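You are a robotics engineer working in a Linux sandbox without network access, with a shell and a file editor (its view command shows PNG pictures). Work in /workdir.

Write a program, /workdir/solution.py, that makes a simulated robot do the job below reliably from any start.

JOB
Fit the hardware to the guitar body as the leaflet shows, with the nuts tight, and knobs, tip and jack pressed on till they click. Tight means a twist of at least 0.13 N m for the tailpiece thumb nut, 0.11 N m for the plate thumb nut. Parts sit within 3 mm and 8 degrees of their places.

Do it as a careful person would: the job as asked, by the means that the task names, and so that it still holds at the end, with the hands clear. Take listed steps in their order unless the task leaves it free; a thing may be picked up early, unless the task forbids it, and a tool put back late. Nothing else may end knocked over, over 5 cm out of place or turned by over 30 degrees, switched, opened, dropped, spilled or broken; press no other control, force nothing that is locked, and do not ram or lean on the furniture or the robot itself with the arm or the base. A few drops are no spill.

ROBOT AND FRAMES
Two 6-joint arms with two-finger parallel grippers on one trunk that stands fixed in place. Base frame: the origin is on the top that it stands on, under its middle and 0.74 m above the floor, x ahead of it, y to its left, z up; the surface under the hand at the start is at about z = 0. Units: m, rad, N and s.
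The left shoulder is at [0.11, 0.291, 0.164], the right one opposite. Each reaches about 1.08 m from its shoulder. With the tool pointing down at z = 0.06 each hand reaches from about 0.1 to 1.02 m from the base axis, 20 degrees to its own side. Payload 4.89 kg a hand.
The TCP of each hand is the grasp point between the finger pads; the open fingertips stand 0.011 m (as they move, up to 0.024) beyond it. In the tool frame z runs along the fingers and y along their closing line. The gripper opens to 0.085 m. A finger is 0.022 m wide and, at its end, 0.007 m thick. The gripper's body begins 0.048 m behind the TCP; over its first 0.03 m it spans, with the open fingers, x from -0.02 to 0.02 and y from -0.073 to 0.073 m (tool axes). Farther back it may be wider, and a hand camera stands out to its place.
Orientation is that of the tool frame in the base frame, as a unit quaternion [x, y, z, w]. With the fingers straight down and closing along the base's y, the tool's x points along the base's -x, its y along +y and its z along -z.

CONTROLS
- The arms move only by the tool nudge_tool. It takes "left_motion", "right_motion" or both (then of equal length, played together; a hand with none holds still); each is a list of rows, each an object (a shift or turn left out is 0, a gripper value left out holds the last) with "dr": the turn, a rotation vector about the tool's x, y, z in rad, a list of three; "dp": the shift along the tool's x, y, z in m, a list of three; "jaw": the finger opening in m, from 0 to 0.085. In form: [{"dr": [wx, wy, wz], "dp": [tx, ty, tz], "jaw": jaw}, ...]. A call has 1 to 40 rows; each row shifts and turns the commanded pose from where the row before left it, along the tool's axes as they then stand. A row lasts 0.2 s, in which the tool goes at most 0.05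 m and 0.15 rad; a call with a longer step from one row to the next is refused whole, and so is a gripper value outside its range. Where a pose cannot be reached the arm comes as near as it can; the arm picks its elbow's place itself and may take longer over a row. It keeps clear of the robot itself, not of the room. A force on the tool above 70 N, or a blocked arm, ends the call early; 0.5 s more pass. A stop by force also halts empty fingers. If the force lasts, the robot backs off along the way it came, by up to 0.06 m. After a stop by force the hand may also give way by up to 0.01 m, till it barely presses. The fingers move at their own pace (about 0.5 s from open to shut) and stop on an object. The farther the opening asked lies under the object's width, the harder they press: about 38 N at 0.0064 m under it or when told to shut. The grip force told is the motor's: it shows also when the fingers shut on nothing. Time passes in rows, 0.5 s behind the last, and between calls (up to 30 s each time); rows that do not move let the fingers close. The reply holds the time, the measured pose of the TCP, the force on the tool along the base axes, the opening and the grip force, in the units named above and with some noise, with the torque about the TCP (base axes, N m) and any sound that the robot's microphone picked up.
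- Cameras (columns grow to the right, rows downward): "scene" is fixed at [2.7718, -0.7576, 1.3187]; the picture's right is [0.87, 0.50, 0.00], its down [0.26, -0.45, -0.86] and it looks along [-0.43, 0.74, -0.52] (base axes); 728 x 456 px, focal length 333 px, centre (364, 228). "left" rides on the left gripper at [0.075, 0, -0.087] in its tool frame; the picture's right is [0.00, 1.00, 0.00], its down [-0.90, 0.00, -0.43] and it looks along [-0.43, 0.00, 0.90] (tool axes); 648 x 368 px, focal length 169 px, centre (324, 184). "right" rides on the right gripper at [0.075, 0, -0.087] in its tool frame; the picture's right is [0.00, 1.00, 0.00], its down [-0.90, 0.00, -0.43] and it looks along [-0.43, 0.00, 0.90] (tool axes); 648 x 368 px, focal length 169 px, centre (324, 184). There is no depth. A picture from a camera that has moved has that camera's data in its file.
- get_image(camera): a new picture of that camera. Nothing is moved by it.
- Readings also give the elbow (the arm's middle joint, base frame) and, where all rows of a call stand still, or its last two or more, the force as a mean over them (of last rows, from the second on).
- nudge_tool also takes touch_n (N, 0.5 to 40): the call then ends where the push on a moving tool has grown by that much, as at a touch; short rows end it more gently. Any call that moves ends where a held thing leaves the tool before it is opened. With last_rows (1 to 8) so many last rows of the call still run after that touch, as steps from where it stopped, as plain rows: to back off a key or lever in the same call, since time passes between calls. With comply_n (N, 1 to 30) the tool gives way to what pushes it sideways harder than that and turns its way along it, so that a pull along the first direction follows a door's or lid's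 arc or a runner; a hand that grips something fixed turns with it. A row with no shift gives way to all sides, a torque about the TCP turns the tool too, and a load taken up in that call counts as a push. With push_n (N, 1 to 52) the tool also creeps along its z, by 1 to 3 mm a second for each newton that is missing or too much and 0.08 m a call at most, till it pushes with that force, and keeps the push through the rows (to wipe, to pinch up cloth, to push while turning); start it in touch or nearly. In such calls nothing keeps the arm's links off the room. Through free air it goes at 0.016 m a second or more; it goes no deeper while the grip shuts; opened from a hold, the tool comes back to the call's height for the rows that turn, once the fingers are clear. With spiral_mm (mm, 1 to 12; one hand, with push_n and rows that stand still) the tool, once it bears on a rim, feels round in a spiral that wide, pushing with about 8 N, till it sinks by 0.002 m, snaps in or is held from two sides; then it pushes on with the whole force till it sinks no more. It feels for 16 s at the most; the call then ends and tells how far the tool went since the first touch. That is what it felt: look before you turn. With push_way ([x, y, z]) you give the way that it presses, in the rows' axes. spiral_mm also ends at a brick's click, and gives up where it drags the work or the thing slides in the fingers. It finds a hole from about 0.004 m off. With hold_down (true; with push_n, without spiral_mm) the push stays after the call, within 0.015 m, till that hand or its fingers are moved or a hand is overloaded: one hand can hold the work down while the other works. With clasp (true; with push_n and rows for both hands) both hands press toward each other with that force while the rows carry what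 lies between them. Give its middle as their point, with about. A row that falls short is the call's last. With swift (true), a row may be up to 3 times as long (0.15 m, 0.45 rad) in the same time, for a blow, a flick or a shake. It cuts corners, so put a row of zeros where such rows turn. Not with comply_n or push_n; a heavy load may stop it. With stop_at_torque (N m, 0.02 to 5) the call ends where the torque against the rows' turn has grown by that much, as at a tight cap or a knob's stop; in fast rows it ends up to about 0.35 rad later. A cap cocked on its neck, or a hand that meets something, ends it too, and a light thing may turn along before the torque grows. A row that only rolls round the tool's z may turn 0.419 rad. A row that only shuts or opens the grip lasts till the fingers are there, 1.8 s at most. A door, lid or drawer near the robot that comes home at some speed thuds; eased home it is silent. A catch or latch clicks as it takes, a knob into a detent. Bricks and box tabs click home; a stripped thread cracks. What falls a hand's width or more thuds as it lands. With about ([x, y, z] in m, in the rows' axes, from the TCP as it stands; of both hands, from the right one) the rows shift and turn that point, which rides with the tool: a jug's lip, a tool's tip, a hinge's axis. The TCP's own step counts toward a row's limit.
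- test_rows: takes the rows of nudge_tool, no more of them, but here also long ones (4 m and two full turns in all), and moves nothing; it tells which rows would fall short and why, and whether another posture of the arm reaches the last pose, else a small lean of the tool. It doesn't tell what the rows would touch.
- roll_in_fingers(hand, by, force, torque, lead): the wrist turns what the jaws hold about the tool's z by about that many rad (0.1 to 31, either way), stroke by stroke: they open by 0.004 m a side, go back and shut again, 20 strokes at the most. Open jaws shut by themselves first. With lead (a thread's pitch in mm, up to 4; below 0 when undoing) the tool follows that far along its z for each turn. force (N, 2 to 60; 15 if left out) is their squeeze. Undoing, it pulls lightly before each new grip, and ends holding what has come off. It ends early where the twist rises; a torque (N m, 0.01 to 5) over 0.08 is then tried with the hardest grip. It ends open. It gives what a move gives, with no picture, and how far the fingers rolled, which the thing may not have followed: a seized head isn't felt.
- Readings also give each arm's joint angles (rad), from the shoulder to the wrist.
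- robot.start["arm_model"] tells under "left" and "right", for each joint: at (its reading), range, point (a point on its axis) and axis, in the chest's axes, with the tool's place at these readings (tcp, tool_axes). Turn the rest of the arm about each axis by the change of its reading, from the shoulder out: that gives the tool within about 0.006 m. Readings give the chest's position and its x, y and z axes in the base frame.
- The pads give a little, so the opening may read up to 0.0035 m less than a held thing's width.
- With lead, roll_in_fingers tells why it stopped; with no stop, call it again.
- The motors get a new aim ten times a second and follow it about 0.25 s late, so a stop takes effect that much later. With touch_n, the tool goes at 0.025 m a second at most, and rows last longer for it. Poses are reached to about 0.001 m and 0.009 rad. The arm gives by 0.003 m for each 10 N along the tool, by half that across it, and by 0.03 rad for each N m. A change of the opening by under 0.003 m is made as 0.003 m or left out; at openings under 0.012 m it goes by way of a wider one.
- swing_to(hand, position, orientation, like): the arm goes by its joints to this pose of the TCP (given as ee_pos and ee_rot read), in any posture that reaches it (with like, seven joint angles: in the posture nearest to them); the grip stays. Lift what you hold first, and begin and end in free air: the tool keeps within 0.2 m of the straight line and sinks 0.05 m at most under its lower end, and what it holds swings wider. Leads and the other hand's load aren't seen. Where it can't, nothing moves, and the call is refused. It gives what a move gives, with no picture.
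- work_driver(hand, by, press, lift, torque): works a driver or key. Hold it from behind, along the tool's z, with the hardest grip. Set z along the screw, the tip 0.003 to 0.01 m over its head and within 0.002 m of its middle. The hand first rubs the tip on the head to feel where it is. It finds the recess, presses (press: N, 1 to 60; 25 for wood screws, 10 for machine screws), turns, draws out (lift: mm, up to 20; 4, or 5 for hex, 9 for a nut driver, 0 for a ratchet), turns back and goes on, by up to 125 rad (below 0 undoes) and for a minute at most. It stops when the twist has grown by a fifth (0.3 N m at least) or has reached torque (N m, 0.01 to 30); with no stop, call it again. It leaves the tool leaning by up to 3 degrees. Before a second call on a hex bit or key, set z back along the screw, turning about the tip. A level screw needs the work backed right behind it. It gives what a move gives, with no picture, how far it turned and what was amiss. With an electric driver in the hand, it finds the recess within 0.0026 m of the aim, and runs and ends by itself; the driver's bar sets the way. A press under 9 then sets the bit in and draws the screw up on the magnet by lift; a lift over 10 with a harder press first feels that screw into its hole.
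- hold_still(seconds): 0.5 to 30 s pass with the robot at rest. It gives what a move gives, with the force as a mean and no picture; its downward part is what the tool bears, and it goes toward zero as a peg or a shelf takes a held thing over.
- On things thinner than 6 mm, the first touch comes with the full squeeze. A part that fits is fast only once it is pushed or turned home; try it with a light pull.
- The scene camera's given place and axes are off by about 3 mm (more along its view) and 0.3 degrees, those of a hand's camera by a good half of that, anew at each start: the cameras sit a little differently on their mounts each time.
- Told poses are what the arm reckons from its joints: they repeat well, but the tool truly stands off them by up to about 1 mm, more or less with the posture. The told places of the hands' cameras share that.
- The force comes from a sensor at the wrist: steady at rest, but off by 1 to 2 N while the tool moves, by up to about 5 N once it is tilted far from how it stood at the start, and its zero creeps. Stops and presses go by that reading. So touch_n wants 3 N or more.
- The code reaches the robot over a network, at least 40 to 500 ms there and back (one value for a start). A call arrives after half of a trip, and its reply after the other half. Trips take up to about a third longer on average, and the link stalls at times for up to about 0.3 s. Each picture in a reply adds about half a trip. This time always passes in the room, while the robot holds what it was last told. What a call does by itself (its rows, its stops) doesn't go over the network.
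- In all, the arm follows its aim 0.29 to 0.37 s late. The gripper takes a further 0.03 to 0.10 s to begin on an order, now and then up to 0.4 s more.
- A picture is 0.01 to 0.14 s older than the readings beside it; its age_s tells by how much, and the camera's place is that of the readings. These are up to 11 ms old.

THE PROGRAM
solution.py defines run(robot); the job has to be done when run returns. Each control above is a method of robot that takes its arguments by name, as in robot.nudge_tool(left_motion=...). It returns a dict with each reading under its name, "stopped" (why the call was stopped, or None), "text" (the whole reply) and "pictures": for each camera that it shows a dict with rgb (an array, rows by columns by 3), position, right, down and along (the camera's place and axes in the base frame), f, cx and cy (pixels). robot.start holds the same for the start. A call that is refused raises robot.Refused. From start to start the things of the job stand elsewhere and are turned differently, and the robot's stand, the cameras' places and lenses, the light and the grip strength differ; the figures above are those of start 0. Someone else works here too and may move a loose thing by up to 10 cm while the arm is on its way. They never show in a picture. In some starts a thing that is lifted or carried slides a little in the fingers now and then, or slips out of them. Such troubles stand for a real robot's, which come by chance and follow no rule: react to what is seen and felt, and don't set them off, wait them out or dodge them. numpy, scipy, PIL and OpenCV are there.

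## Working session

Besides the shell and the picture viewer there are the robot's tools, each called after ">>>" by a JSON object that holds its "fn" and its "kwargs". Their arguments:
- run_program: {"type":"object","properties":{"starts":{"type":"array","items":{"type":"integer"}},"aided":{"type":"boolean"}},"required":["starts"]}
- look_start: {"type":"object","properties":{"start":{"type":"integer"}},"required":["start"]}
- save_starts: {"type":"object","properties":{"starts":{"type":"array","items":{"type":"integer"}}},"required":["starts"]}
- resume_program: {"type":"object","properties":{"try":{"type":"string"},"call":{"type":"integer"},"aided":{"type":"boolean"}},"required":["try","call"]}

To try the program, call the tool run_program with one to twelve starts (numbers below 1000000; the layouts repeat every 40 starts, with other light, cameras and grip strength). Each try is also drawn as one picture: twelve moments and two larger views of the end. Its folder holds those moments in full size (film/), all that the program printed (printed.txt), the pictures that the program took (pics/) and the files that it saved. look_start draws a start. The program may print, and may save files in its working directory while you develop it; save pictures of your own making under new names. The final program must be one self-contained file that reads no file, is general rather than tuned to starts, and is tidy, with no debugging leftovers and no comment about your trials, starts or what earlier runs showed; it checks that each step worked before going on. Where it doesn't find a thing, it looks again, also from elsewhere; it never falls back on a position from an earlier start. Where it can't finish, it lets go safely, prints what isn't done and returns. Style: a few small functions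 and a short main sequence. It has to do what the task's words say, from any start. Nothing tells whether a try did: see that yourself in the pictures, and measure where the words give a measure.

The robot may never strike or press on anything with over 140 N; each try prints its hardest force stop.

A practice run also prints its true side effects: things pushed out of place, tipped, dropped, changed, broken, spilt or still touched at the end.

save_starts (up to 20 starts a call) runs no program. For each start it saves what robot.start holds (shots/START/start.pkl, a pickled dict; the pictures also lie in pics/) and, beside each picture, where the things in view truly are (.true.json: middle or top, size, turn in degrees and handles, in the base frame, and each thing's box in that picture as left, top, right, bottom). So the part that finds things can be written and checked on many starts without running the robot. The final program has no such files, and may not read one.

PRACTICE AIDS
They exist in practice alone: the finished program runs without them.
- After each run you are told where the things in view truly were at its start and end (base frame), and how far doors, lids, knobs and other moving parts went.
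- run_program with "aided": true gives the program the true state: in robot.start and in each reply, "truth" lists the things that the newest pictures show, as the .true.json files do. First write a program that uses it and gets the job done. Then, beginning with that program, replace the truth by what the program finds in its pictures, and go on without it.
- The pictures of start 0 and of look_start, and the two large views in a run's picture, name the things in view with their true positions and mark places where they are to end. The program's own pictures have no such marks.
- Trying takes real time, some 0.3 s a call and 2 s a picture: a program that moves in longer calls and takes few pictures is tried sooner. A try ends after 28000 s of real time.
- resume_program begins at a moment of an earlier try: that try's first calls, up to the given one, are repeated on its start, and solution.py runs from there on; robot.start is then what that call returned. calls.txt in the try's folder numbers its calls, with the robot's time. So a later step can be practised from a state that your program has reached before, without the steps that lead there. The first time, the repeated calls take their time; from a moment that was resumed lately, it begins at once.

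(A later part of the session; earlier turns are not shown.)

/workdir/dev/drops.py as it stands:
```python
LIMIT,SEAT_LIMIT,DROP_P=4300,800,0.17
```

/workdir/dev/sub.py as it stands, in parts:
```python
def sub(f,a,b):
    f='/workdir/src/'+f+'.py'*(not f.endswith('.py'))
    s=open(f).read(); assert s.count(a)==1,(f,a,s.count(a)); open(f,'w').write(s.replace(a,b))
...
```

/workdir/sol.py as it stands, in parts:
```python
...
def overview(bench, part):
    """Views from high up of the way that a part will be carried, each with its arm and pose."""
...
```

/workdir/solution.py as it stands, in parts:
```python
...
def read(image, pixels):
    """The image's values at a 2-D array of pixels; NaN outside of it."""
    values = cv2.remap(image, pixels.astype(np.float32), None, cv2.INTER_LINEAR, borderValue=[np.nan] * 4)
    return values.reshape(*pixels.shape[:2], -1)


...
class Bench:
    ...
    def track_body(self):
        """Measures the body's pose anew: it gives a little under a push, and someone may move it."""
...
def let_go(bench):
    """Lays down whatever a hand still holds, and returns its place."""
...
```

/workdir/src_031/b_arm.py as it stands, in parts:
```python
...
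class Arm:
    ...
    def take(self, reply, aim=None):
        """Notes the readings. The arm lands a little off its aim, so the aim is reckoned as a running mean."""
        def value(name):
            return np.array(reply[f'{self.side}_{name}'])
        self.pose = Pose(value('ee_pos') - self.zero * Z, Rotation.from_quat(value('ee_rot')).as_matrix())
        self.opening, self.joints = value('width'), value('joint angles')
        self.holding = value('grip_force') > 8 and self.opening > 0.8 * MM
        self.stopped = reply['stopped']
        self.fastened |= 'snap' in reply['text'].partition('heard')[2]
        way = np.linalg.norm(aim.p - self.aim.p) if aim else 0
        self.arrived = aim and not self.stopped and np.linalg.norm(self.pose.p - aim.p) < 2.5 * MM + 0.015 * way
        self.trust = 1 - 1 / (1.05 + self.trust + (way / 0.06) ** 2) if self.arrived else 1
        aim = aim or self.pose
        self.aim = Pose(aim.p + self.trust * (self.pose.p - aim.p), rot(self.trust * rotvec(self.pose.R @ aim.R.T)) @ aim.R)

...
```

```bash
cd /workdir; cat src/e_bench.py src/f_find.py
```

```text
# ---------------------------------------------------------------- the bench

TRAVEL_Z = 0.12
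REST = {'left': pointing_down([0.47, 0.44, 0.62]), 'right': pointing_down([0.45, -0.7, 0.4], -0.5)}
TAIL_STAGE, NECK_STAGE = level(mm(172, 5, 0)), level(mm(-75, 88, 0))      # bare spots on the body to lay a part on
ASIDE = level([0.19, 0.02, 0])      # where the leaflet leaves the left arm free
LEAFLET_GRIP = LEAFLET_FACE @ Pose([0.015, -0.11, -0.002], np.column_stack([-Y, -Z, X]))


def above(point, z, yaw=0.0):
    """The tool pose that puts the camera over a point."""
    return pointing_down([*point[:2], z], yaw) @ Pose(-CAMERA[0] * X)


def can_reach(arm, pose, leaflet):
    balls = arm.balls(pose)
    return balls is not None and gap_to_leaflet(balls, leaflet) > 0.008


class Bench:
    """The two arms, and what is known about the things on the bench."""

    def __init__(self, robot):
        self.left, self.right = Arm(robot, 'left'), Arm(robot, 'right')
        self.body = self.leaflet = self.leaflet_home = self.clutter = None
        self.surveys, self.overview, self.arrivals, self.emptied, self.misses = {}, [], [], [], []
        self.note([])

    def note(self, fitted):
        self.fitted, self.outline, self.relief = fitted, body_outline(fitted), body_relief(fitted)

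    def ground(self, points):
        """The height of the body and its fitted parts under some points; 0 beside it."""
        cells = np.clip(np.round((self.body.inv() @ points) / MM).astype(int) + 300, 0, 599)
        return self.relief[cells[..., 0], cells[..., 1]]

    def floors(self, point):
        """The heights at which a part may lie near a point."""
        heights, counts = np.unique(self.ground(grid(point, 0.03, 0.03, 3 * MM)), return_counts=True)
        floors = heights[counts > 12]
        return np.append(floors, BOARD_TOP) if floors[0] == 0 else floors

    def travel(self, arm, goal, jaw=None):
        """Up, across and down to a pose, once the other arm is out of the way."""
        if goal is not REST[arm.side]:
            self.rest(self.right if arm is self.left else self.left)
        way = [goal]
        if np.linalg.norm((goal.p - arm.pose.p)[:2]) > 0.01 or np.linalg.norm(goal.R - arm.pose.R) > 0.15:
            way = [pose.at_height(TRAVEL_Z) for pose in (arm.pose, goal) if pose.p[2] < TRAVEL_Z - 0.01] + way
        arm.go(*way, jaw=jaw)

    def rest(self, arm):
        if np.linalg.norm(arm.pose.p - REST[arm.side].p) > 0.02:
            self.travel(arm, REST[arm.side])

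    def view(self, arm, pose):
        self.travel(arm, pose, jaw=None if arm.holding else OPEN)
        return arm.look()

    def choose(self, arm, options):
        """The first list of poses that the arm can take, with the leaflet slid out of its way."""
        places = [ASIDE] if arm is self.left else [self.leaflet, ASIDE + 0.1 * Y, ASIDE + 0.25 * Y]
        for place in places:
            if not arm.holding and any(all(can_reach(arm, pose, place) for pose in poses) for poses in options):
                self.slide_leaflet(place)
            for poses in options:
                if all(can_reach(arm, pose, self.leaflet) for pose in poses):
                    return poses
        raise Trouble(f'a place is out of reach of the {arm.side} arm')

    def find_leaflet(self):
        """Looks till the leaflet is seen from straight ahead."""
        y = self.leaflet.p[1] if self.leaflet else 0.22
        for other_y in (0.35, 0.1, 0.28, 0.16, 0.05):
            y = max(y, 0.06)
            seen = spot_leaflet(self.view(self.left, Pose([0.42, y, 0.4], rot(0.45 * Y) @ DOWN)))
            if seen and abs(seen.p[1] - y) < 0.08:
                self.leaflet, self.leaflet_home = seen, self.leaflet_home or seen
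                return
            y = seen.p[1] if seen else other_y
        raise Trouble('the leaflet was not found')

    def slide_leaflet(self, goal):
        arm, back = self.left, Pose(-0.07 * Z)
        for _ in range(6):
            if np.linalg.norm(self.leaflet.p - goal.p) < 0.02 and abs(self.leaflet.yaw - goal.yaw) < 0.1:
                return
            self.find_leaflet()
            grip, put = self.leaflet @ LEAFLET_GRIP, goal @ LEAFLET_GRIP
            arm.go(pointing_down(grip.p + [0.08, 0, 0.13], np.pi / 2), grip @ back, jaw=0.06)
            arm.go(grip, step=0.02)
            arm.jaw(0)
            if arm.holding:
                put = put + (arm.pose.p - grip.p)
                arm.follow([arm.pose + 5 * MM * Z, put + 5 * MM * Z, put + 2 * MM * Z], step=0.016)
                self.leaflet = (arm.pose @ LEAFLET_GRIP.inv()).at_height(0)
            arm.jaw(0.06)
            arm.go(arm.pose @ back, pointing_down(arm.pose.p + [0.08, 0, 0.13], np.pi / 2))
            self.find_leaflet()
        raise Trouble('the leaflet could not be slid')

    def find_body(self):
        for x, y in ((0.6, 0.24), (0.55, 0.36), (0.55, 0.12)):
            view = self.view(self.left, pointing_down([x, y, 0.36]))
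            seen = spot_body(view, self.outline)
            if seen:
                self.body = seen
                return view
        raise Trouble('the guitar body was not found')

    def match_body(self, view):
        return match([view], blueness, lambda eye: self.outline, self.body, SLIDE, (5, 3, 2, 2), 12)[:2]

    def track_body(self):
        """Measures the body's pose anew: it gives a little under a push, and someone may move it."""
        for _ in range(3):
            poses = [[above(self.body @ mm(40, 20, 0), BODY_TOP + z, self.body.yaw - np.pi / 2)] for z in (0.09, 0.13)]
            pose, share = self.match_body(self.view(self.left, *self.choose(self.left, poses)))
            if share > 0.5:
                self.body = pose
                return
            self.find_body()
        raise Trouble('the guitar body could not be measured')

    def feel(self, point, yaw, forces=()):
        """Touches down on a point with shut fingers, and presses with each of the forces till a snap is heard.
        Returns how much higher it lay than was thought."""
        arm = self.left
        goal, = self.choose(arm, [[pointing_down(point + finger_tips(0) * Z, a)] for a in sorted(wrap(yaw + np.array([0, np.pi])), key=abs)])
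        self.travel(arm, goal + 0.025 * Z, jaw=0)
        arm.touch(goal, 4 * MM)
        for force in forces:
            if not arm.fastened:
                arm.push(force, 8)
        height = arm.pose.p[2] - goal.p[2]
        arm.rise()
        return height

    def calibrate(self):
        """Works out the left arm's zero of height from a touch, and its camera's seat from views of the body."""
        arm = self.left
        for _ in range(3):
            arm.balance *= white_balance(self.find_body())
            off = self.feel(self.body @ TAIL_STAGE.p, 0)
            arm.zero += off * (abs(off) < 3.5 * MM)
            views = [self.view(arm, pointing_down(self.body @ mm(u, v, z), self.body.yaw + np.radians(turn)))
                     for u, v, z, turn in ((30, 10, 100, -90), (30, 30, 60, -180), (30, 40, 100, -45),
                                           (0, 30, 60, 0), (30, 60, 60, 50), (30, 20, 50, -90))]
            if abs(off) < 3.5 * MM and self.seat_camera(arm, views):
                return
        raise Trouble('the camera could not be calibrated')

    def seat_camera(self, arm, views):
        body, share, mount = match(views, blueness, lambda eye: self.outline, self.body, SLIDE, (7, 4, 2, 2), 12,
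                                   (0.002, 0.002, 0.003, 0.004, 0.004, 0.004))
        if share > 0.75:
            self.body, arm.mount = body, arm.mount @ mount
        return share > 0.75

    def prepare(self):
        for arm in (self.right, self.left):
            arm.go(arm.pose.at_height(0.42), jaw=OPEN)
            arm.elbow_up()
            arm.go(REST[arm.side])
        self.find_leaflet()
        self.slide_leaflet(ASIDE)
        self.calibrate()
        arm = self.right
        arm.balance = white_balance(self.view(arm, pointing_down([0.6, self.body.p[1] - 0.2, 0.36])))
        self.seat_camera(arm, [self.view(arm, pointing_down(self.body @ mm(-130, v, z), yaw))
                               for v, z, yaw in ((0, 130, 0), (30, 90, -1), (30, 90, 1.5))])
        self.track_body()


# ---------------------------------------------------------------- finding a part

LOOK_Z = {'left': 0.09, 'right': 0.13}
SURVEY_Z = {'left': 0.16, 'right': 0.2}


def near(point, others, distance=0.014):
    return sum(np.linalg.norm((point - other)[:2]) < distance for other in others)


def arm_for(bench, point):
    left = point[1] > bench.body.p[1] - 0.2 and can_reach(bench.left, pointing_down([point[0] + 0.01, point[1], 0.04]), ASIDE)
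    return bench.left if left or point[1] > bench.body.p[1] + 0.1 else bench.right


def look_height(bench, arm, point):
    return max(LOOK_Z[arm.side], 0.125 * (bench.floors(point).max() > BOARD_TOP))


def is_loose(bench, part, pose):
    """Whether a part could lie at a pose: not within the body, a fitted part or the leaflet, nor in the air."""
    face = pose.p + part.face(pose.R)
    ground, (ahead, aside, _) = bench.ground(face), bench.leaflet.inv() @ pose.p
    return (np.median(face[:, 2] - ground) > 3.5 * MM and part.foot(pose) < ground.max() + 0.027
            and ahead > (0.148 if abs(aside) < LEAFLET_HALF else 0.05))


def survey(bench, centre, xs, ys):
    """Views from above, on a grid round a centre."""
    arm, views = arm_for(bench, centre), []
    z = SURVEY_Z[arm.side] + BODY_TOP * (min(bench.floors(centre)) > 0 and arm is bench.left)
    for x, y in [(x, y) for row, y in enumerate(ys) for x in xs[::(-1) ** row]]:
        with suppress(Trouble):
            views.append(bench.view(arm, *bench.choose(arm, [[above(centre + [x, y, 0], z, yaw)] for yaw in (0, 1.5, -1.5)])))
    return views


def sightings(bench, part, views, centre, half, emptied=()):
    """Rough poses of what looks like the part in an area, the likeliest first."""
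    floors = [0, BOARD_TOP] + [CAVITY_FLOOR, BODY_TOP, BODY_TOP + 0.012] * int(abs(centre[1] - bench.body.p[1]) < 0.33)
    known, poses = list(emptied), []
    for _, pose in spot(part, views, centre, half, floors)[:200] if views else []:
        if not near(pose.p, known) and is_loose(bench, part, pose):
            known.append(pose.p)
            poses.append(pose)
    return poses[:10 if part is JACK else 5]


def home_side(part):
    """How far to the left of the body the board lies on which a part is laid out."""
    return -0.38 if part in (CREAM_PICKUP, BLACK_PICKUP, RING, TAILPIECE, BRIDGE) else 0.35


def overview(bench, part):
    """Views from high up of the way that a part will be carried, each with its arm and pose."""
    views = []
    for side in (0, 0.77 * home_side(part)):
        point = np.array([0.58, bench.body.p[1] + side, 0])
        arm = arm_for(bench, point)
        pose, = bench.choose(arm, [[above(point, 0.26, yaw)] for yaw in (np.pi / 2, -np.pi / 2, 0)])
        views.append((arm, pose, bench.view(arm, pose)))
    return views


def arrivals(bench, part):
    """Rough poses of what has turned up since the overview, told by edges that were not there; the biggest first."""
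    def edges(view):
        plan = view.plan(cv2.GaussianBlur(view.colours, (0, 0), 0.8), places) * [1, 1.7, 1.7]
        return np.linalg.norm(np.gradient(plan, axis=(0, 1)), axis=(0, 3))

    blobs = []
    for arm, pose, old in bench.overview:
        places = grid([*old.camera.p[:2], 0.012], 0.28, 0.2, 2 * MM)
        places[..., 2] += BODY_TOP * (bench.ground(places) > 0)
        before = cv2.dilate(np.nan_to_num(edges(old), nan=9), np.ones((5, 5)))
        fresh = edges(bench.view(arm, *bench.choose(arm, [[pose]]))) > 1.2 * before + 0.035
        count, labels = cv2.connectedComponents(cv2.dilate(np.uint8(fresh), np.ones((round(part.size[1] / (2 * MM)),) * 2)))
        blobs += [places[fresh & (labels == label)] for label in range(1, count)]
    poses = []
    for points in sorted((points for points in blobs if len(points) > 4), key=len, reverse=True):
        middle, (x, y, _) = (points.min(axis=0) + points.max(axis=0)) / 2, np.linalg.eigh(np.cov(points.T))[1][:, -1]
        poses.append(part.standing(level(middle, np.arctan2(y, x)), bench.ground(middle)))
    return [pose for pose in poses if is_loose(bench, part, pose)][:4]


def traces(bench, part, last):
    """The place where a part was last, and then the places that have changed."""
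    yield last
    bench.track_body()
    bench.arrivals = arrivals(bench, part)
    yield from bench.arrivals


def candidates(bench, part, last):
    """Groups of rough poses at which to look for a part: by its traces, round them, where it is laid out, everywhere."""
    home = home_side(part)
    if last:
        yield traces(bench, part, last)
        yield sightings(bench, part, survey(bench, last.p, (-0.05, 0.05), (-0.06, 0.06)), last.p, (0.14, 0.16))
    if home in bench.surveys:
        yield sightings(bench, part, *bench.surveys[home], (0.29, 0.21), bench.emptied)
    for side in (home, 0, 1.5 * home, -home):
        if side != home:
            bench.track_body()
        centre = np.array([0.56, bench.body.p[1] + side, 0])
        bench.surveys[side] = survey(bench, centre, (-0.18, -0.02, 0.14), (-0.075, 0.075)), centre
        yield sightings(bench, part, *bench.surveys[side], (0.29, 0.21))


def hidden(bench, point, pose):
    """Whether the body's side hides the ground round a point from the camera of a hand at a pose."""
    rays = np.linspace(grid(point * [1, 1, 0], 8 * MM, 8 * MM, 8 * MM), pose @ CAMERA, 50)
    return bench.ground(point) == 0 and np.any(bench.ground(rays) > rays[..., 2] + 5 * MM)


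def view_pair(bench, arm, point, yaw, shift):
    """Two views from either side of a point, with the pictures' long side along yaw if the place allows that."""
    yaws = [a for turn in (2, 1, 3, 0) for a in sorted(wrap(yaw + turn * np.pi / 4 + np.array([0, np.pi])), key=abs)]
    options = [[above(point, look_height(bench, arm, point), a) @ Pose(0.01 * X + side * shift) for side in (1, -1)] for a in yaws]
    options.sort(key=lambda poses: sum(hidden(bench, point, pose) for pose in poses))
    return [bench.view(arm, pose) for pose in bench.choose(arm, options)]


def credit(bench, part, score, pose):
    """How far a sighting is believed: more where something has turned up; less if it lies in a cavity, in something
    else or on its twin, or if grasps keep failing."""
    core = pose @ np.vstack([0.7 * piece + 0.3 * piece.mean(axis=0) for piece in part.pieces])
    new = near(pose.p, [arrival.p for arrival in bench.arrivals], 0.008 + part.size[0] / 4) > 0
    doubts = ((0.4, bench.ground(pose.p) > 0 and pose.p[2] < BODY_TOP),
              (1.5, np.mean(bench.ground(core) > core[:, 2] + 2 * MM) > 0.1),
              (2, near(pose.p, [bench.body @ seat.home.p for seat in bench.fitted if seat.part is part], 0.01)),
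              (1, misses_at(bench, part, pose) > 5))
    return (score + 0.17 * new) * is_loose(bench, part, pose) / (1 + sum(weight * doubt for weight, doubt in doubts))


def misses_at(bench, part, pose):
    return near(pose.p, [grip.p for grip in bench.misses], part.size[0] / 2 + 0.015)


def best_loose(bench, part, views, rough):
    """The best score and pose of a loose part near a rough pose."""
    floors = bench.floors(rough.p)
    own = min(part.foot(rough), floors.max() + 0.015)
    floors = np.append(floors, own) if abs(floors - own).min() > 3 * MM else floors
    results = [(credit(bench, part, score, pose), pose) for score, pose in recognise(part, views, rough.p, floors)]
    return max(results, key=lambda result: result[0], default=(0, rough))


def inspect(bench, part, rough):
    """Looks closely at a place. Returns the score and pose of the part that lies there, and the views."""
    arm, score, pose, views = arm_for(bench, rough.p), 0, rough, []
    with suppress(Trouble):
        views += view_pair(bench, arm, rough.p, np.pi / 2 if part.round else rough.yaw, mm(25, 50, 0))
        score, pose = best_loose(bench, part, views, rough)
        if score > 0.12 and part.rolls(pose.R):
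            views += view_pair(bench, arm, pose.p, np.arctan2(pose.R[1, 2], pose.R[0, 2]), mm(0, 110, 0))
            score, pose = best_loose(bench, part, views, pose)
    if part in LOOKALIKES and 0.16 < score and (score < 0.7 or pose.R[2, 2] < 0):
        other, there = best_loose(bench, LOOKALIKES[part], views, pose)
        score *= other < 1.1 * score or not near(there.p, [pose.p], 0.02)
    return score, pose, views


def clutter(part, pose, views):
    """A function that tells, from 0 to 1, how far the colour at points round a part differs from that of the bare ground."""
    frame = footing(part, pose)[0].inv()
    half = abs(frame @ pose @ part.corners).max(axis=0)

    def survey_points(points):
        points = points * [1, 1, 0] + (part.foot(pose) + 5 * MM) * Z
        return np.array([view.plan(view.colours, points) for view in views]), (abs(frame @ points) - half)[:, :2].max(axis=1)

    colours, gaps = survey_points(grid(pose.p, 0.1, 0.1, 2 * MM).reshape(-1, 3))
    bare = np.nanmedian(colours[:, abs(gaps - 7 * MM) < 4 * MM], axis=(0, 1))

    def oddness(points):
        colours, gaps = survey_points(points.reshape(-1, 3))
        odd = np.fmin.reduce(np.linalg.norm((colours - bare) * [0.7, 2.5, 2.5], axis=2))
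        return np.nan_to_num(np.clip((odd - 0.4) / 0.3, 0, 1)) * (gaps > MM)

    return oddness


def find(bench, part, last):
    """The pose of a loose part of this kind, or None. A doubtful sighting is taken only if there is no better."""
    best, bench.arrivals = (0.16, None, []), []
    for group in candidates(bench, part, last):
        for rough in group:
            best = max(best, inspect(bench, part, rough), key=lambda result: result[0])
            if best[0] > 0.42:
                break
        if best[0] > 0.22:
            break
    _, pose, views = best
    if pose:
        bench.clutter = clutter(part, pose, views)
        if part in NUTS and last and near(pose.p, [last.p], 0.03) and pose.R[:, 2] @ last.R[:, 2] < -0.5:
            return pose @ Pose(R=rot(np.pi * X))
    return pose


def floor_under(bench, part, pose):
    return min(bench.floors(pose.p), key=lambda z: abs(pose.p[2] - part.under(np.eye(3)) - z))


def measure(bench, part, pose):
    """The exact pose of a part that stands on the level, from a view from straight above."""
    pose = part.standing(pose, floor_under(bench, part, pose))
    yaws = [0, 1, -1] if part.round else sorted(wrap(pose.yaw + np.array([1, -1]) * np.pi / 2), key=abs)
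    options = [[above(pose.p, look_height(bench, bench.left, pose.p), yaw)] for yaw in yaws]
    score, pose = fit(part, [bench.view(bench.left, *bench.choose(bench.left, options))], pose)
    if score < 0.17:
        raise Trouble(f'the {part.name} is no longer where it was seen')
    return pose
```

```bash
cd /workdir; cat src/g_hold.py src/h_fit.py
```

```text
# ---------------------------------------------------------------- handling a part

class Grip(Pose):
    """A tool pose at which the fingers reach down by depth from a point of a frame, on either side of a width.

    They still hold if they stop short by spare, which leaves them at least the depth least.
    """

    def __init__(self, frame, top, depth, width, lean=0.0, least=3.5 * MM):
        pose = frame @ Pose(top - depth * Z, rot(-lean * Y) @ DOWN) @ Pose(-finger_tips(width) * Z)
        super().__init__(pose.p, pose.R)
        self.width, self.spare = width, max(depth - least, 1.5 * MM)

    def fingers(self, gap):
        """Points on the ends and the backs of fingers that come down with this gap on either side."""
        section = mm((1, 0), (4, 0), (7, 0)).tolist() + (mm((5, 0), (8.5, 0), (16, 25), (28, 43)) + [gap, 0]).tolist()
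        return self @ [[[x, side * (self.width / 2 + out), finger_tips(self.width) - up]
                        for x in np.linspace(-0.012, 0.012, 7) for side in (-1, 1)] for out, up in section]


def plain_grip(part, frame):
    return Grip(frame, part.top * Z, part.depth, part.size[1])


def footing(part, pose):
    """Frames that lie square with a part, with z up and x along it. A plate that leans much is taken by its upper edge."""
    if not part.round:
        turns = [pose.R @ rot(quarter * np.pi / 2 * X) for quarter in range(4)]
        turn, yaws = turns[np.argmax([R[2, 2] + 0.35 * (part is PLATE) * (i % 2) for i, R in enumerate(turns)])], (0, 180)
    elif not part.rolls(pose.R):
        turn, yaws = np.eye(3), (0, 20, -20, 45, -45, 70, -70, 90)
    else:
        across = unit(np.cross(Z, pose.R[:, 2]))
        turn, yaws = np.column_stack([pose.R[:, 2], across, np.cross(pose.R[:, 2], across)]), (0, 180, 90, -90)
    return [Pose(pose.p, turn @ rot(np.radians(yaw) * Z)) for yaw in yaws]


def blocked(bench, points):
    """How deep some points lie in the body or its fitted parts."""
    return max(0, (bench.ground(points) - points[..., 2]).max())


def hindrance(bench, grip):
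    """Below 1 for a grip that only looks crowded; more if it is blocked, or has failed before."""
    missed = near(grip.p, [miss.p for miss in bench.misses if abs(miss.R[:, 1] @ grip.R[:, 1]) > 0.9], 5 * MM)
    fingers = grip.fingers(3.5 * MM)
    return 2 * missed + min(int(2 * blocked(bench, grip.fingers(2.5 * MM)) / grip.spare), 5) + 0.99 * bench.clutter(fingers[1:5]).mean()


def relaying(bench, arm, part, pose):
    """Pairs of tool poses that take a part and lay it on a stage, those that turn it towards upright first.

    A round part is taken with the hand leaning a little and put down with the hand almost level. A long one is taken
    by its upper edge and put down on its lower edge, past the point at which it topples.
    """
    at_tail = arm is bench.left and not near(pose.p, [bench.body @ TAIL_STAGE.p], 0.04)
    either_way, turning, plain = part.symmetric and part not in NUTS, [], []
    for frame in footing(part, pose):
        held = frame.inv() @ pose
        corners, up = held @ part.corners, held.R[:, 2]
        high, (length, width, height) = corners.max(axis=0), np.ptp(corners, axis=0)
        top, least = high - [length / 2, width / 2, 0], height / 2 + 2 * MM if part.rolls(pose.R) else 3.5 * MM
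        offsets = np.array([0, -1, 1]) * max(0.36 * length, 8 * MM)

        def laid(grip, stage, turn):
            return [grip, bench.body @ stage @ Pose(-(corners @ turn[2]).min() * Z, turn) @ frame.inv() @ grip]

        spans = [(0, width)] + [(side * 0.0215, 0.007) for side in (-1, 1) if part is RING and up[2] > 0.7]
        for x, (y, span) in product(offsets, spans):
            grip = Grip(frame, top + [x, y, 0], part.depth if up[2] > 0.9 else min(height - 2 * MM, 0.02), span, 0, least)
            plain.append(laid(grip, TAIL_STAGE if at_tail else NECK_STAGE, rot((at_tail and not part.round) * -np.pi / 2 * Z)))
        if arm is bench.right or up[2] > 0.7:
            continue
        if not part.round:
            turns = [rot(np.radians(55) * Y) @ rot(side * np.pi / 2 * Z) for side in (-1, 1)]
            edge = corners[corners[:, 2] > high[2] - 3 * MM, 1]
            for x in offsets:
                grip = Grip(frame, [x, (edge.min() + edge.max()) / 2, high[2]], (4 if height < 0.02 else 7) * MM, np.ptp(edge))
                turning += [laid(grip, TAIL_STAGE, turn) for turn in turns if turn[2] @ up > -0.7 or either_way]
        elif abs(up[1]) < 0.7 and (up[0] < 0.7 or either_way):
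            grip = Grip(frame, high - [12 * MM, width / 2, 0], height - 4 * MM, width, np.radians(15), least)
            turning += [laid(grip, TAIL_STAGE, rot(yaw * Z) @ rot(np.pi / 2 * Y)) for yaw in np.radians([-10, -25, -40])]
    options = (sorted(turning, key=lambda poses: abs(arm.wrist_turn(poses[1])) > 1.6)
               + sorted(plain, key=lambda poses: max(abs(arm.wrist_turn(p)) for p in poses) > 2))
    return sorted(options, key=lambda poses: hindrance(bench, poses[0]) // 0.12)


def close_on(bench, arm, grip):
    """Feels down round a part and closes the fingers on it."""
    gap = min((7 * MM if grip.width > 0.03 else 5 * MM, 2.5 * MM), key=lambda gap: blocked(bench, grip.fingers(gap)) // MM)
    bench.travel(arm, grip @ Pose(-(0.028 + blocked(bench, grip.fingers(gap))) * Z), jaw=grip.width + 2 * gap)
    if arm.touch(grip, 0, way=grip.R[:, 2]) < grip.spare:
        if arm.stopped:
            arm.go(arm.aim + 1.3 * MM * Z)
        arm.jaw(grip.width - 9 * MM)
    if not arm.holding or not -3.5 * MM < arm.opening - grip.width < 1.8 * MM:
        give_up(bench, arm, grip, 'the fingers did not close on a part')


def give_up(bench, arm, grip, why):
    bench.misses.append(grip)
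    release(arm)
    raise Trouble(why)


def pick_up(bench, arm, grip, pose):
    """Lifts a part, unless it is stuck. Returns the tool's pose as it took hold."""
    close_on(bench, arm, grip)
    taken = arm.pose
    arm.follow([arm.aim + 0.016 * Z], step=4 * MM, touch_n=12)
    if arm.stopped and arm.holding:
        arm.go(taken)
    if arm.pose.p[2] < taken.p[2] + 5 * MM or not arm.holding:
        give_up(bench, arm, grip, 'a part did not come up with the fingers')
    bench.emptied.append(pose.p)
    bench.misses = [miss for miss in bench.misses if not near(miss.p, [pose.p], 0.05)]
    bench.left.fastened = False
    return taken


def release(arm):
    if arm.holding:
        arm.jaw(arm.opening + 0.008)
    arm.rise()


def put_down(bench, arm, goal):
    """Lowers a part till it touches, and lets it go; from a hand that leans sideways it is left to topple."""
    bench.travel(arm, goal + 0.025 * Z)
    arm.touch(goal, 0.05)
    if abs(goal.R[2, 1]) > 0.7:
        arm.go(arm.aim + 1.2 * MM * Z, jaw=arm.opening + 3.5 * MM)
        arm.go(arm.aim + unit(goal.R[:, 2] * [-1, -1, 0]) * 0.03, step=3 * MM, jaw=arm.opening)
    release(arm)


def relay(bench, part, pose):
    """Moves a part to a stage, upright or nearer to upright than it was. Returns where it should lie now."""
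    arm = arm_for(bench, pose.p)
    take, put = bench.choose(arm, relaying(bench, arm, part, pose))
    pick_up(bench, arm, take, pose)
    put_down(bench, arm, put)
    pose = put @ take.inv() @ pose
    return pose.at_height(BODY_TOP + part.under(pose.R))


def hemmed_in(bench, part, pose):
    """Whether grasps keep failing at a part's place, or none is free."""
    best, _ = relaying(bench, arm_for(bench, pose.p), part, pose)[0]
    return misses_at(bench, part, pose) % 3 == 2 or hindrance(bench, best) >= 2 and misses_at(bench, part, pose) % 3 == 0


def drag(bench, part, pose):
    """Presses shut fingertips on a part and draws it to where there is more room. Returns where it should lie now."""
    arm, frame, foot = arm_for(bench, pose.p), footing(part, pose)[0], part.foot(pose)
    half = abs(frame.inv() @ pose @ part.corners).max(axis=0)[:2]
    area, margin = (frame @ grid(0, *half + more, 3 * MM) for more in (-MM, 12 * MM))

    def crowded(points):
        ground = bench.ground(points)
        return np.maximum(bench.clutter(points), ((ground > foot + 3 * MM) | (ground < foot - 0.025)).ravel()).mean()

    shifts = [way * rot(angle * Z) @ X for way in (0.012, 0.025, 0.045) for angle in frame.yaw + np.arange(12) * np.pi / 6]
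    costs = [crowded(area + shift / 2) + crowded(area + shift) + crowded(margin + shift) + 2 * np.linalg.norm(shift) for shift in shifts]
    options = []
    for piece, turn, x, y in product(part.pieces, (0, np.pi / 2), mm(0, -8, 8), mm(0, -4, 4)):
        corners = pose @ piece
        top = [*corners.mean(axis=0)[:2], corners[:, 2].max()]
        tips = Grip(level(top, wrap(2 * (frame.yaw + turn)) / 2), np.array([x, y, 0]), 0, 0)
        ends = tips.fingers(0)
        own = hindrance(bench, tips) + 5 * np.hypot(x, y)
        options += [(own + cost + 300 * blocked(bench, np.linspace(ends, ends + shift, 4)), [tips, tips + shift])
                    for shift, cost in zip(shifts, costs)]
    tips, end = bench.choose(arm, [poses for _, poses in sorted(options, key=lambda option: option[0])[:40]])
    bench.misses.append(tips)
    bench.travel(arm, tips + 0.025 * Z, jaw=0)
    if abs(arm.touch(tips, 0.008)) < 0.007:
        arm.follow([arm.aim + (end.p - tips.p)], step=2 * MM, push_n=4)
    arm.rise(0.05)
    return pose + (arm.pose.p - tips.p) * [1, 1, 0]


def let_go(bench):
    """Lays down whatever a hand still holds, and returns its place."""
    for arm, stage in ((bench.left, TAIL_STAGE @ level(0 * Z, -np.pi / 2)), (bench.right, NECK_STAGE)):
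        if arm.holding:
            arm.rise()
            if arm is bench.left:
                bench.track_body()
            place = bench.body @ stage
            put_down(bench, arm, pointing_down(place.p + 0.045 * Z, place.yaw))
            return place + 0.01 * Z


# ---------------------------------------------------------------- fitting

def stands_ready(bench, part, pose):
    """Whether the left hand can fit a part from where it is."""
    upright = part.standing(pose, floor_under(bench, part, pose))
    return (arm_for(bench, pose.p) is bench.left and abs(pose.p[2] - upright.p[2]) < 5 * MM
            and pose.R[2, 2] > 0.9 and max(abs(pose.R[2] * part.size)[:2]) < 6 * MM
            and any(hindrance(bench, plain_grip(part, frame)) < 1 for frame in footing(part, upright)))


def hover(bench, seat, put):
    """Brings the hand over a pose in the body's frame, and sees to it that the body is still where it was."""
    bench.travel(bench.left, (bench.body @ put).at_height(TRAVEL_Z))
    body, share = bench.match_body(bench.left.look())
    if share < 0.5 or np.linalg.norm(body @ put.p - bench.body @ put.p) > 2 * MM:
        bench.track_body()
        bench.travel(bench.left, (bench.body @ put).at_height(TRAVEL_Z))
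    bench.left.settle(bench.body @ put + (seat.rise + 8 * MM) * Z)


def insert(bench, seat, pose):
    """Takes a part that stands upright, lowers it onto its seat and lets it go. Returns where it should lie now."""
    arm, part = bench.left, seat.part
    pose = measure(bench, part, pose)
    options = [[plain_grip(part, frame), plain_grip(part, bench.body @ seat.landing @ level(0 * Z, turn))]
               for frame in footing(part, pose) for turn in ([frame.yaw - pose.yaw] if part is PLATE else [0, np.pi])]
    options.sort(key=lambda poses: (hindrance(bench, poses[0]) // 0.04, sum(abs(arm.wrist_turn(p)) > 2 for p in poses)))
    take, put = bench.choose(arm, options)
    put = bench.body.inv() @ put @ Pose((take.inv() @ pick_up(bench, arm, take, pose).p) * [1, 0, 1])
    hover(bench, seat, put)
    put = bench.body @ put
    short = arm.touch(put, 3 * MM)
    if MM < short < seat.rise - 1.5 * MM and arm.holding:
        short = arm.touch(put, 3 * MM, force=10)
    allowed = np.clip(seat.rise - 3 * MM, 1.5 * MM, 8 * MM)
    if short > allowed and arm.holding:
        arm.push(10, 3, spiral_mm=3)
        allowed = 8 * MM if arm.stopped else allowed
    if arm.holding and arm.pose.p[2] - put.p[2] > allowed:
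        raise Trouble(f'the {part.name} did not go onto its seat')
    release(arm)
    return bench.body @ seat.landing


def feel_top(bench, seat, forces=()):
    """How far the part on a seat stands above its home, at the worse of its ends, after presses with these forces."""
    bench.track_body()
    home = bench.body @ seat.home
    return max((bench.feel(home @ [x, 0, seat.part.top], home.yaw, forces) for x in {-seat.probe, seat.probe}), key=abs)


def press(bench, seat, proud):
    """Presses a part harder and harder till it clicks."""
    feel_top(bench, seat, (15, 25, 35, 45, 52))


def screw(bench, seat, proud):
    """Runs a nut down its stud till it is tight, and tries it with a twist. One that is upside down only slides down."""
    arm, place, down = bench.left, bench.body @ seat.home + proud * Z, proud < 1.5 * MM
    close_on(bench, arm, plain_grip(seat.part, level(place.p)))
    lowest = arm.pose.p[2] - proud + MM
    for turn in [12] if down else [31] * 6:
        arm.take(arm.robot.roll_in_fingers(hand='left', by=turn, torque=0.2, lead=0.8))
        stopped = arm.stopped
        arm.go(pointing_down([*arm.pose.p[:2], max(arm.pose.p[2], lowest)], twist_and_lean(arm.pose.R @ DOWN)[0]))
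        if stopped:
            arm.jaw(0)
            arm.nudge([{'dr': [0, 0, 0.05]}] * 6, stop_at_torque=0.15)
            arm.fastened = bool(arm.stopped)
            if arm.fastened:
                break
    release(arm)
    if down and not arm.fastened:
        raise Trouble(f'the {seat.part.name} does not take the thread', place @ Pose(R=rot(np.pi * X)))


class Seat:
    """Where a part goes, from measures in mm in the body's frame.

    Its top ends at the height top. It meets the rim of its seat, goes on freely by rise, and is then fastened over the
    way drive. Its height is felt at the distance probe to either side.
    """

    def __init__(self, part, u, v, yaw, top, rise, drive=0, fasten=None, probe=0):
        self.part, self.fasten = part, fasten
        self.rise, self.drive, self.probe = mm(rise, drive, probe)
        self.home = level(mm(u, v, top) - part.top * Z, np.radians(yaw))
        self.landing = self.home + self.drive * Z


SEATS = [Seat(CREAM_PICKUP, -86, 0, 90, 12.4, 15.6),
         Seat(BLACK_PICKUP, 0, 0, 90, 12.4, 15.6),
         *(Seat(RING, u, 0, 90, 8.2, 12.4, probe=56) for u in (0, -86)),
         *(Seat(COLLAR, 46, v, 90, 8.2, 21, probe=15) for v in (-37, 37)),
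         Seat(TAILPIECE, 96, 0, 90, 16.2, 22.5),
         Seat(BRIDGE, 46, 0, 90, 22, 13),
         *(Seat(TAIL_NUT, 96, v, 90, 27.5, 3.5, 5.7, screw) for v in (-41, 41)),
         Seat(JACK, 151.1, -75.2, 90, 9.4, 6.2, 4.9, press),
         Seat(PLATE, 76, 97, 180, 2.7, 11, probe=91.5),
         *(Seat(PLATE_NUT, u, 97, 0, 12.8, 3.4, 4.8, screw) for u in (0, 152)),
         Seat(TIP, 29, 97, 0, 24.6, 5.5, 5.8, press),
         *(Seat(KNOB, u, 97, 0, 22.6, 11, 1.3, press) for u in (56, 88, 120))]


def make_fast(bench, seat):
    """Feels for the part on its seat, and fastens it if it lies there. Returns whether it is home and fast."""
    proud = feel_top(bench, seat)
    if proud > seat.drive + 1.3 * MM:
        proud = feel_top(bench, seat, [12])
    if seat.fasten and not bench.left.fastened and -1.3 * MM < proud < seat.drive + 1.5 * MM:
        seat.fasten(bench, seat, proud)
        proud = feel_top(bench, seat)
    return abs(proud) < 1.3 * MM and (bench.left.fastened or not seat.fasten)


def fit_part(bench, seat):
    """Finds, fits and checks one part, and goes on from where it is if that fails."""
    part, last, troubles = seat.part, None, 0
    bench.overview, bench.misses, bench.left.fastened = overview(bench, part), [], False
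    for _ in range(25):
        try:
            if troubles:
                last = let_go(bench) or last
                bench.track_body()
            if last and last.R[2, 2] > 0 and near(last.p, [bench.body @ seat.home.p]) and make_fast(bench, seat):
                return bench.note(bench.fitted + [seat])
            last = find(bench, part, last)
            if not last:
                break
            if hemmed_in(bench, part, last):
                last = drag(bench, part, last)
            elif troubles % 4 < 3 and stands_ready(bench, part, last):
                last = insert(bench, seat, last)
            else:
                last = relay(bench, part, last)
            troubles = 0
        except Trouble as trouble:
            print(f'Trying again: {trouble}.')
            last, troubles = trouble.place or last, troubles + 1
    raise Trouble(f'the {part.name} could not be found or fitted')


def check_loose_parts(bench):
    """Feels once more for the parts that nothing holds down, and puts them back if they have been disturbed."""
    for seat in SEATS:
        if seat.part in (CREAM_PICKUP, BLACK_PICKUP, RING, BRIDGE) and not make_fast(bench, seat):
            bench.note([other for other in bench.fitted if other is not seat])
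            fit_part(bench, seat)


def tidy_up(bench):
    let_go(bench)
    if bench.leaflet:
        bench.slide_leaflet(bench.leaflet_home)
    bench.rest(bench.left)
    bench.rest(bench.right)


def run(robot):
    bench = Bench(robot)
    try:
        bench.prepare()
        for seat in SEATS:
            fit_part(bench, seat)
        check_loose_parts(bench)
    except Trouble as trouble:
        print(f'Stopped: {trouble}.')
    try:
        tidy_up(bench)
    except Trouble as trouble:
        print(f'Not tidied up: {trouble}.')
    missing = [seat.part.name for seat in SEATS if seat not in bench.fitted]
    print(f'Not fitted: {", ".join(missing)}.' if missing else 'All parts are fitted and checked.')
```

```bash
cd /workdir; cat dev/tail.py; cat dev/notes.sh; cat dev/sub.py
```

```text
# ================================================================ development only
import pickle, re, traceback, time, warnings
warnings.simplefilter('ignore')
np.set_printoptions(suppress=True,precision=4,linewidth=220)
def short(t):
    t=t.replace("\n"," ")
    t=re.sub(r'stopped in row (\d+) \(\w+ hand\): the force on the tool changed by as much as was asked.*',r'TOUCH r\1',t)
    t=re.sub(r'stopped in row (\d+) \(\w+ hand\): the force on the tool passed its limit at (\d+) N.*',r'FORCE \2 r\1',t)
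    return t
class Timeout(Exception): pass
class SeatTimeout(Exception): pass
LIMIT,SEAT_LIMIT,DROP_P=4500,800,0
class Spy:
    def __init__(s,robot):
        s.robot=robot; s.start=robot.start; s.Refused=robot.Refused; s.truth=[]; s.log=open('log.txt','w'); s.n=0; s.t=0; s.events=[]
    def __getattr__(s,name):
        def f(**k):
            if s.t>LIMIT: raise Timeout
            if s.t>s.seat_t+SEAT_LIMIT: s.seat_t=s.t; raise SeatTimeout
            forced=name=='nudge_tool' and s.inject(k)
            r=getattr(s.robot,name)(**k); s.n+=1
            if name!='get_image': s.r=r
            if forced: r=dict(r,stopped='FORCED: the held thing left the tool')
            if name=='get_image': s.truth=r.get('truth') or []; print(s.n,'picture',k['camera'],file=s.log)
            else:
                s.t=r['time']; h=k.get('hand') or ('right' if 'right_motion' in k else 'left')
                extra=[l for l in r['text'].split('\n') if l and not l.startswith(('time','left_','right_','chest','left joints','right joints'))]
                R=Rotation.from_quat(r[h+'_ee_rot']).as_matrix(); tw,le=twist_and_lean(R@DOWN)
                opts={a:(round(b,3) if isinstance(b,float) else b) for a,b in k.items() if not a.endswith('motion') and a not in('hand','like','position','orientation')}
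                print(s.n,f"t{r['time']:.0f}",name[:5],h[0],(np.array(r[h+'_ee_pos'])*1e3).round(1),f'{np.degrees(tw):.1f}',*([np.degrees(le[:2]).round(1)] if np.abs(le).max()>0.008 else []),'f',np.array(r[h+'_contact_force']),*(['tq',np.array(r[h+'_torque'])] if np.abs(r[h+'_torque']).max()>0.35 or name!='nudge_tool' else []),f"w{r[h+'_width']*1e3:.1f} g{r[h+'_grip_force']:.0f}",opts or '',short(r['stopped'] or ''),[short(e) for e in extra if not e.startswith(('stops so far','stopped in row'))] or '',file=s.log,flush=True)
            return r
        return f
    seat_t=0; drops=0; r=None
    def inject(s,k):
        if len(k)!=1 or not s.r or s.drops>=2: return False
        (key,rows),=k.items(); h=key[:-7]; w=s.r[h+'_width']
        if s.r[h+'_grip_force']<8 or w<0.0055 or len(rows)<5 or any('jaw' in r for r in rows) or sum(np.linalg.norm(r.get('dp',[0,0,0])) for r in rows)<0.12 or RNG.random()>DROP_P: return False
        i=RNG.integers(1,len(rows)); rows=rows[:i+2]; rows[i]['jaw']=min(w+0.012,0.085); k[key]=rows; s.drops+=1
        return True
    def say(s,*a): print('#',s.n,*a,file=s.log,flush=True)
def patch(owner,name,after=None,before=None):
    f=owner[name] if isinstance(owner,dict) else getattr(owner,name)
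    def g(*a,**k):
        c=before(*a,**k) if before else None
        try: r=f(*a,**k)
        except Trouble as e:
            if not getattr(e,'told',0): e.told=1; S.say('TROUBLE',e,(arm_place(e) if e.place else ''))
            raise
        if after: after(r,c,*a,**k)
        return r
    owner.__setitem__(name,g) if isinstance(owner,dict) else setattr(owner,name,g)
def arm_place(e): return (e.place.p*1e3).round()
def vs_truth(part,p):
    ts=[t for t in S.truth if t['name']==part.name]
    if not ts or p is None: return ''
    t=min(ts,key=lambda t:np.linalg.norm(p.p-t['centre'])); return f"e{((p.p-t['centre'])*1e3).round()} tt{t['tilt']}"
def tilt(p): return round(np.degrees(np.arccos(np.clip(p.R[2,2],-1,1))))
def on_look(v,c,arm): v.n=S.n; v.info=(S.n+1,arm.side,arm.mount.p,arm.mount.R,arm.balance.copy(),arm.zero)
def on_recognise(r,c,part,views,centre,floors): S.last=(r,floors)
def on_best(r,c,b,part,views,rough):
    sc,p=r; al,floors=S.last
    S.events.append(dict(part=part.name,views=[v.info for v in views],centre=rough.p,floors=floors,score=sc,pose=p and (p.p,p.R),truth=S.truth,body=(b.body.p,b.body.R),fitted=len(b.fitted)))
    other=p and max([s for s,q in al if q.R[:,2]@p.R[:,2]<0.7 or (part is PLATE and q.R[:,0]@p.R[:,0]<0)],default=0)
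    S.say('see',len(S.events)-1,f'{sc:.2f}',*([f'/{other:.2f}',((b.body.inv()@p.p)*1e3).round(),'tilt',tilt(p),np.round(getattr(p,'why',0),1) if sc<0.42 else '',vs_truth(part,p)] if p else []))
def on_sight(r,c,b,part,views,centre,half,*a):
    S.sights.append(dict(part=part.name,views=[v.info for v in views],centre=centre,half=half,poses=[(p.p,p.R) for p in r],body=(b.body.p,b.body.R),fitted=len(b.fitted),truth=[t for v in views for t in v.truth if t['name']==part.name]))
    ts=[t for v in views for t in v.truth if t['name']==part.name]
    S.say('sight',len(S.sights)-1,''.join('+' if any(np.linalg.norm((p.p-t['centre'])[:2])<0.02 for t in ts) else '-' for p in r))
def on_track(r,old,bench):
    d=(bench.body.p-old.p)[:2]*1e3
    if np.abs(d).max()>2.0: S.say('body moved',d.round(1),round(np.degrees(bench.body.yaw-old.yaw),2))
def on_match(r,c,b,v):
    if b.left.holding: S.say('check',round(r[1],2),((r[0].p-b.body.p)[:2]*1e3).round(1))
def on_look2(v,c,arm): on_look(v,c,arm); v.truth=S.truth
def dump(*a): pickle.dump(S.events,open('events.pkl','wb')); pickle.dump(S.sights,open('sights.pkl','wb'))
G=globals()
patch(Arm,'look',on_look2)
patch(Arm,'touch',lambda r,c,arm,goal,*a,**k:S.say('touch',round(r*1e3,1)))
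patch(Arm,'push',lambda r,c,arm,f,*a,**k:S.say('spiral' if k else 'push',f,((arm.pose.p-c.p)*1e3).round(1),'found' if k and arm.stopped else ''),lambda arm,*a,**k:arm.pose)
patch(Bench,'track_body',on_track,lambda b:b.body)
patch(Bench,'match_body',on_match)
patch(Bench,'slide_leaflet',lambda r,c,b,g:c is b.leaflet or S.say('leaflet',(c.p[:2]*1e3).round(),'->',(b.leaflet.p[:2]*1e3).round()),lambda b,g:b.leaflet)
patch(Bench,'prepare',lambda r,c,b:S.say('prepared',b.body.p,'zero',round(b.left.zero*1e3,2),'mount',(b.left.mount.p*1e3).round(1),(b.right.mount.p*1e3).round(1)))
patch(Bench,'seat_camera',lambda r,c,b,arm,v:S.say('seat',arm.side[0],r,((b.body.p-c.p)*1e3).round(1)),lambda b,*a:b.body)
patch(G,'recognise',on_recognise)
patch(G,'best_loose',on_best)
patch(G,'sightings',on_sight)
patch(G,'arrivals',lambda r,c,b,part:S.say('arrivals',*[((b.body.inv()@p.p)*1e3).round()[:2] for p in r],vs_truth(part,r[0]) if r else ''))
patch(G,'measure',lambda r,c,b,part,pose:S.say('measure',round(r.why[0],2)))
patch(G,'pick_up',lambda r,c,b,arm,g,p:S.say('pick',arm.side[0],round(arm.opening*1e3,1),'at',((p.inv()@(g@(finger_tips(g.width)*Z)))*1e3).round(),*([f'h{c:.2f}'] if c>0.05 else [])),lambda b,arm,g,p:hindrance(b,g))
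patch(G,'drag',lambda r,c,b,part,p:S.say('dragged',((r.p-p.p)*1e3).round()))
patch(G,'relay',lambda r,c,*a:S.say('relaid'))
patch(G,'let_go',lambda r,c,*a:r and S.say('let go'))
patch(G,'insert',lambda r,c,*a:S.say('landed'))
patch(G,'make_fast',lambda r,c,*a:S.say('HOME' if r else 'not home'))
patch(G,'fit_part',dump,lambda b,seat:S.say('=====',SEATS.index(seat),seat.part.name,f't{S.t:.0f}'))
strict_fit=fit_part
def fit_part(bench,seat):
    S.seat_t=S.t; S.drops=0
    try: strict_fit(bench,seat)
    except (Trouble,SeatTimeout) as t:
        print('GAVE UP',SEATS.index(seat),seat.part.name,type(t).__name__); S.seat_t=S.t; S.drops=9; S.lost.append(seat); dump()
        if seat.part in (PLATE,TAILPIECE) or len(S.lost)>2: raise Timeout
        let_go(bench)
real_check=check_loose_parts
def check_loose_parts(b): S.seat_t=S.t; S.lost or real_check(b)
real_run=run
def run(robot):
    global S,print,RNG; RNG=np.random.default_rng(int(robot.start['pictures']['left']['rgb'].sum())); S=Spy(robot); S.lost=[]; S.sights=[]; import builtins
    print=lambda *a,**k: None if str(a[0]).startswith('Trying') else builtins.print(*a,**k)
    try: real_run(S)
    except Timeout: print('cut short')
    except Exception: print(traceback.format_exc()[-700:])
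    finally: dump()
#!/bin/bash
# notes.sh run [from_seat] [to_seat]
grep -E "^#|heard|leant|FORCE|left the tool" runs/$1/log.txt | sed -E 's/^([0-9]+) t[0-9]+ nudge ([lr]) (\[[^]]*\]).*left the tool.*/\1 DROP \3/; s/^([0-9]+) t[0-9]+ .*(FORCE [0-9]+).*/\1 \2/; s/^([0-9]+) t[0-9]+ .*(heard[^]]*).*/\1 \2/; s/the left arm did not get there.*left the tool.*/drop/; s/the right arm did not get there.*left the tool.*/drop/; s/^# //; s/  +/ /g; s/\[ /[/g; s/ \]/]/g; s/true tilt/tt/; s/\.( |\])/\1/g' | cut -c1-150 | tr '\n' '|' | sed -E 's/\|[0-9]+ =====/\n=====/g' | awk -v a=${2:--1} -v b=${3:-99} '{n=($1=="=====")?$2:-1; if(n>=a&&n<=b)print}'
def sub(f,a,b):
    f='/workdir/src/'+f+'.py'*(not f.endswith('.py'))
    s=open(f).read(); assert s.count(a)==1,(f,a,s.count(a)); open(f,'w').write(s.replace(a,b))
def cut(f,a,b,new):
    "replaces from a up to (not including) b; b=None: to the end"
    f='/workdir/src/'+f+'.py'; s=open(f).read(); assert s.count(a)==1,(f,a,s.count(a)); i=s.index(a); j=s.index(b,i+1) if b else len(s)
    open(f,'w').write(s[:i]+new+s[j:])
```

```bash
cd /workdir/dev; python3 - <<'E'
from sub import *
sub('b_arm',"        self.stopped = reply['stopped']\n","        self.stopped, self.time = reply['stopped'], reply['time']\n") if "self.stopped = reply['stopped']" in open('/workdir/src/b_arm.py').read() else sub('a_core',"        self.stopped = reply['stopped']\n","        self.stopped, self.time = reply['stopped'], reply['time']\n")
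sub('h_fit',"""    part, last, troubles = seat.part, None, 0
    bench.overview, bench.misses, bench.left.fastened = overview(bench, part), [], False
    for _ in range(25):
        try:
            if troubles:
                last = let_go(bench) or last
                bench.track_body()
""","""    part, last, troubles, began = seat.part, None, 0, bench.left.time
    bench.overview, bench.misses, bench.left.fastened = [], [], False
    while troubles < 12 and max(bench.left.time, bench.right.time) < began + PATIENCE:
        try:
            if troubles:
                last = let_go(bench) or last
                bench.track_body()
            bench.overview = bench.overview or overview(bench, part)
""")
sub('h_fit',"""# ---------------------------------------------------------------- fitting

""","""# ---------------------------------------------------------------- fitting

PATIENCE = 1600     # seconds for one part


""")
E
cd /workdir; python3 build.py dev dev/drops.py; python3 -c "import ast;ast.parse(open('solution.py').read())"; grep -n "PATIENCE\|self.time" solution.py; rm -rf src_032; cp -r src src_032; cd dev; OMP_NUM_THREADS=1 nohup python3 e7.py 030_start1 029_start3 > /tmp/e7.out 2>&1 &
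sleep 1; echo ok
```

```text
313:        self.stopped, self.time = reply['stopped'], reply['time']
1357:PATIENCE = 1600     # seconds for one part
1477:    while troubles < 12 and max(bench.left.time, bench.right.time) < began + PATIENCE:
ok
```

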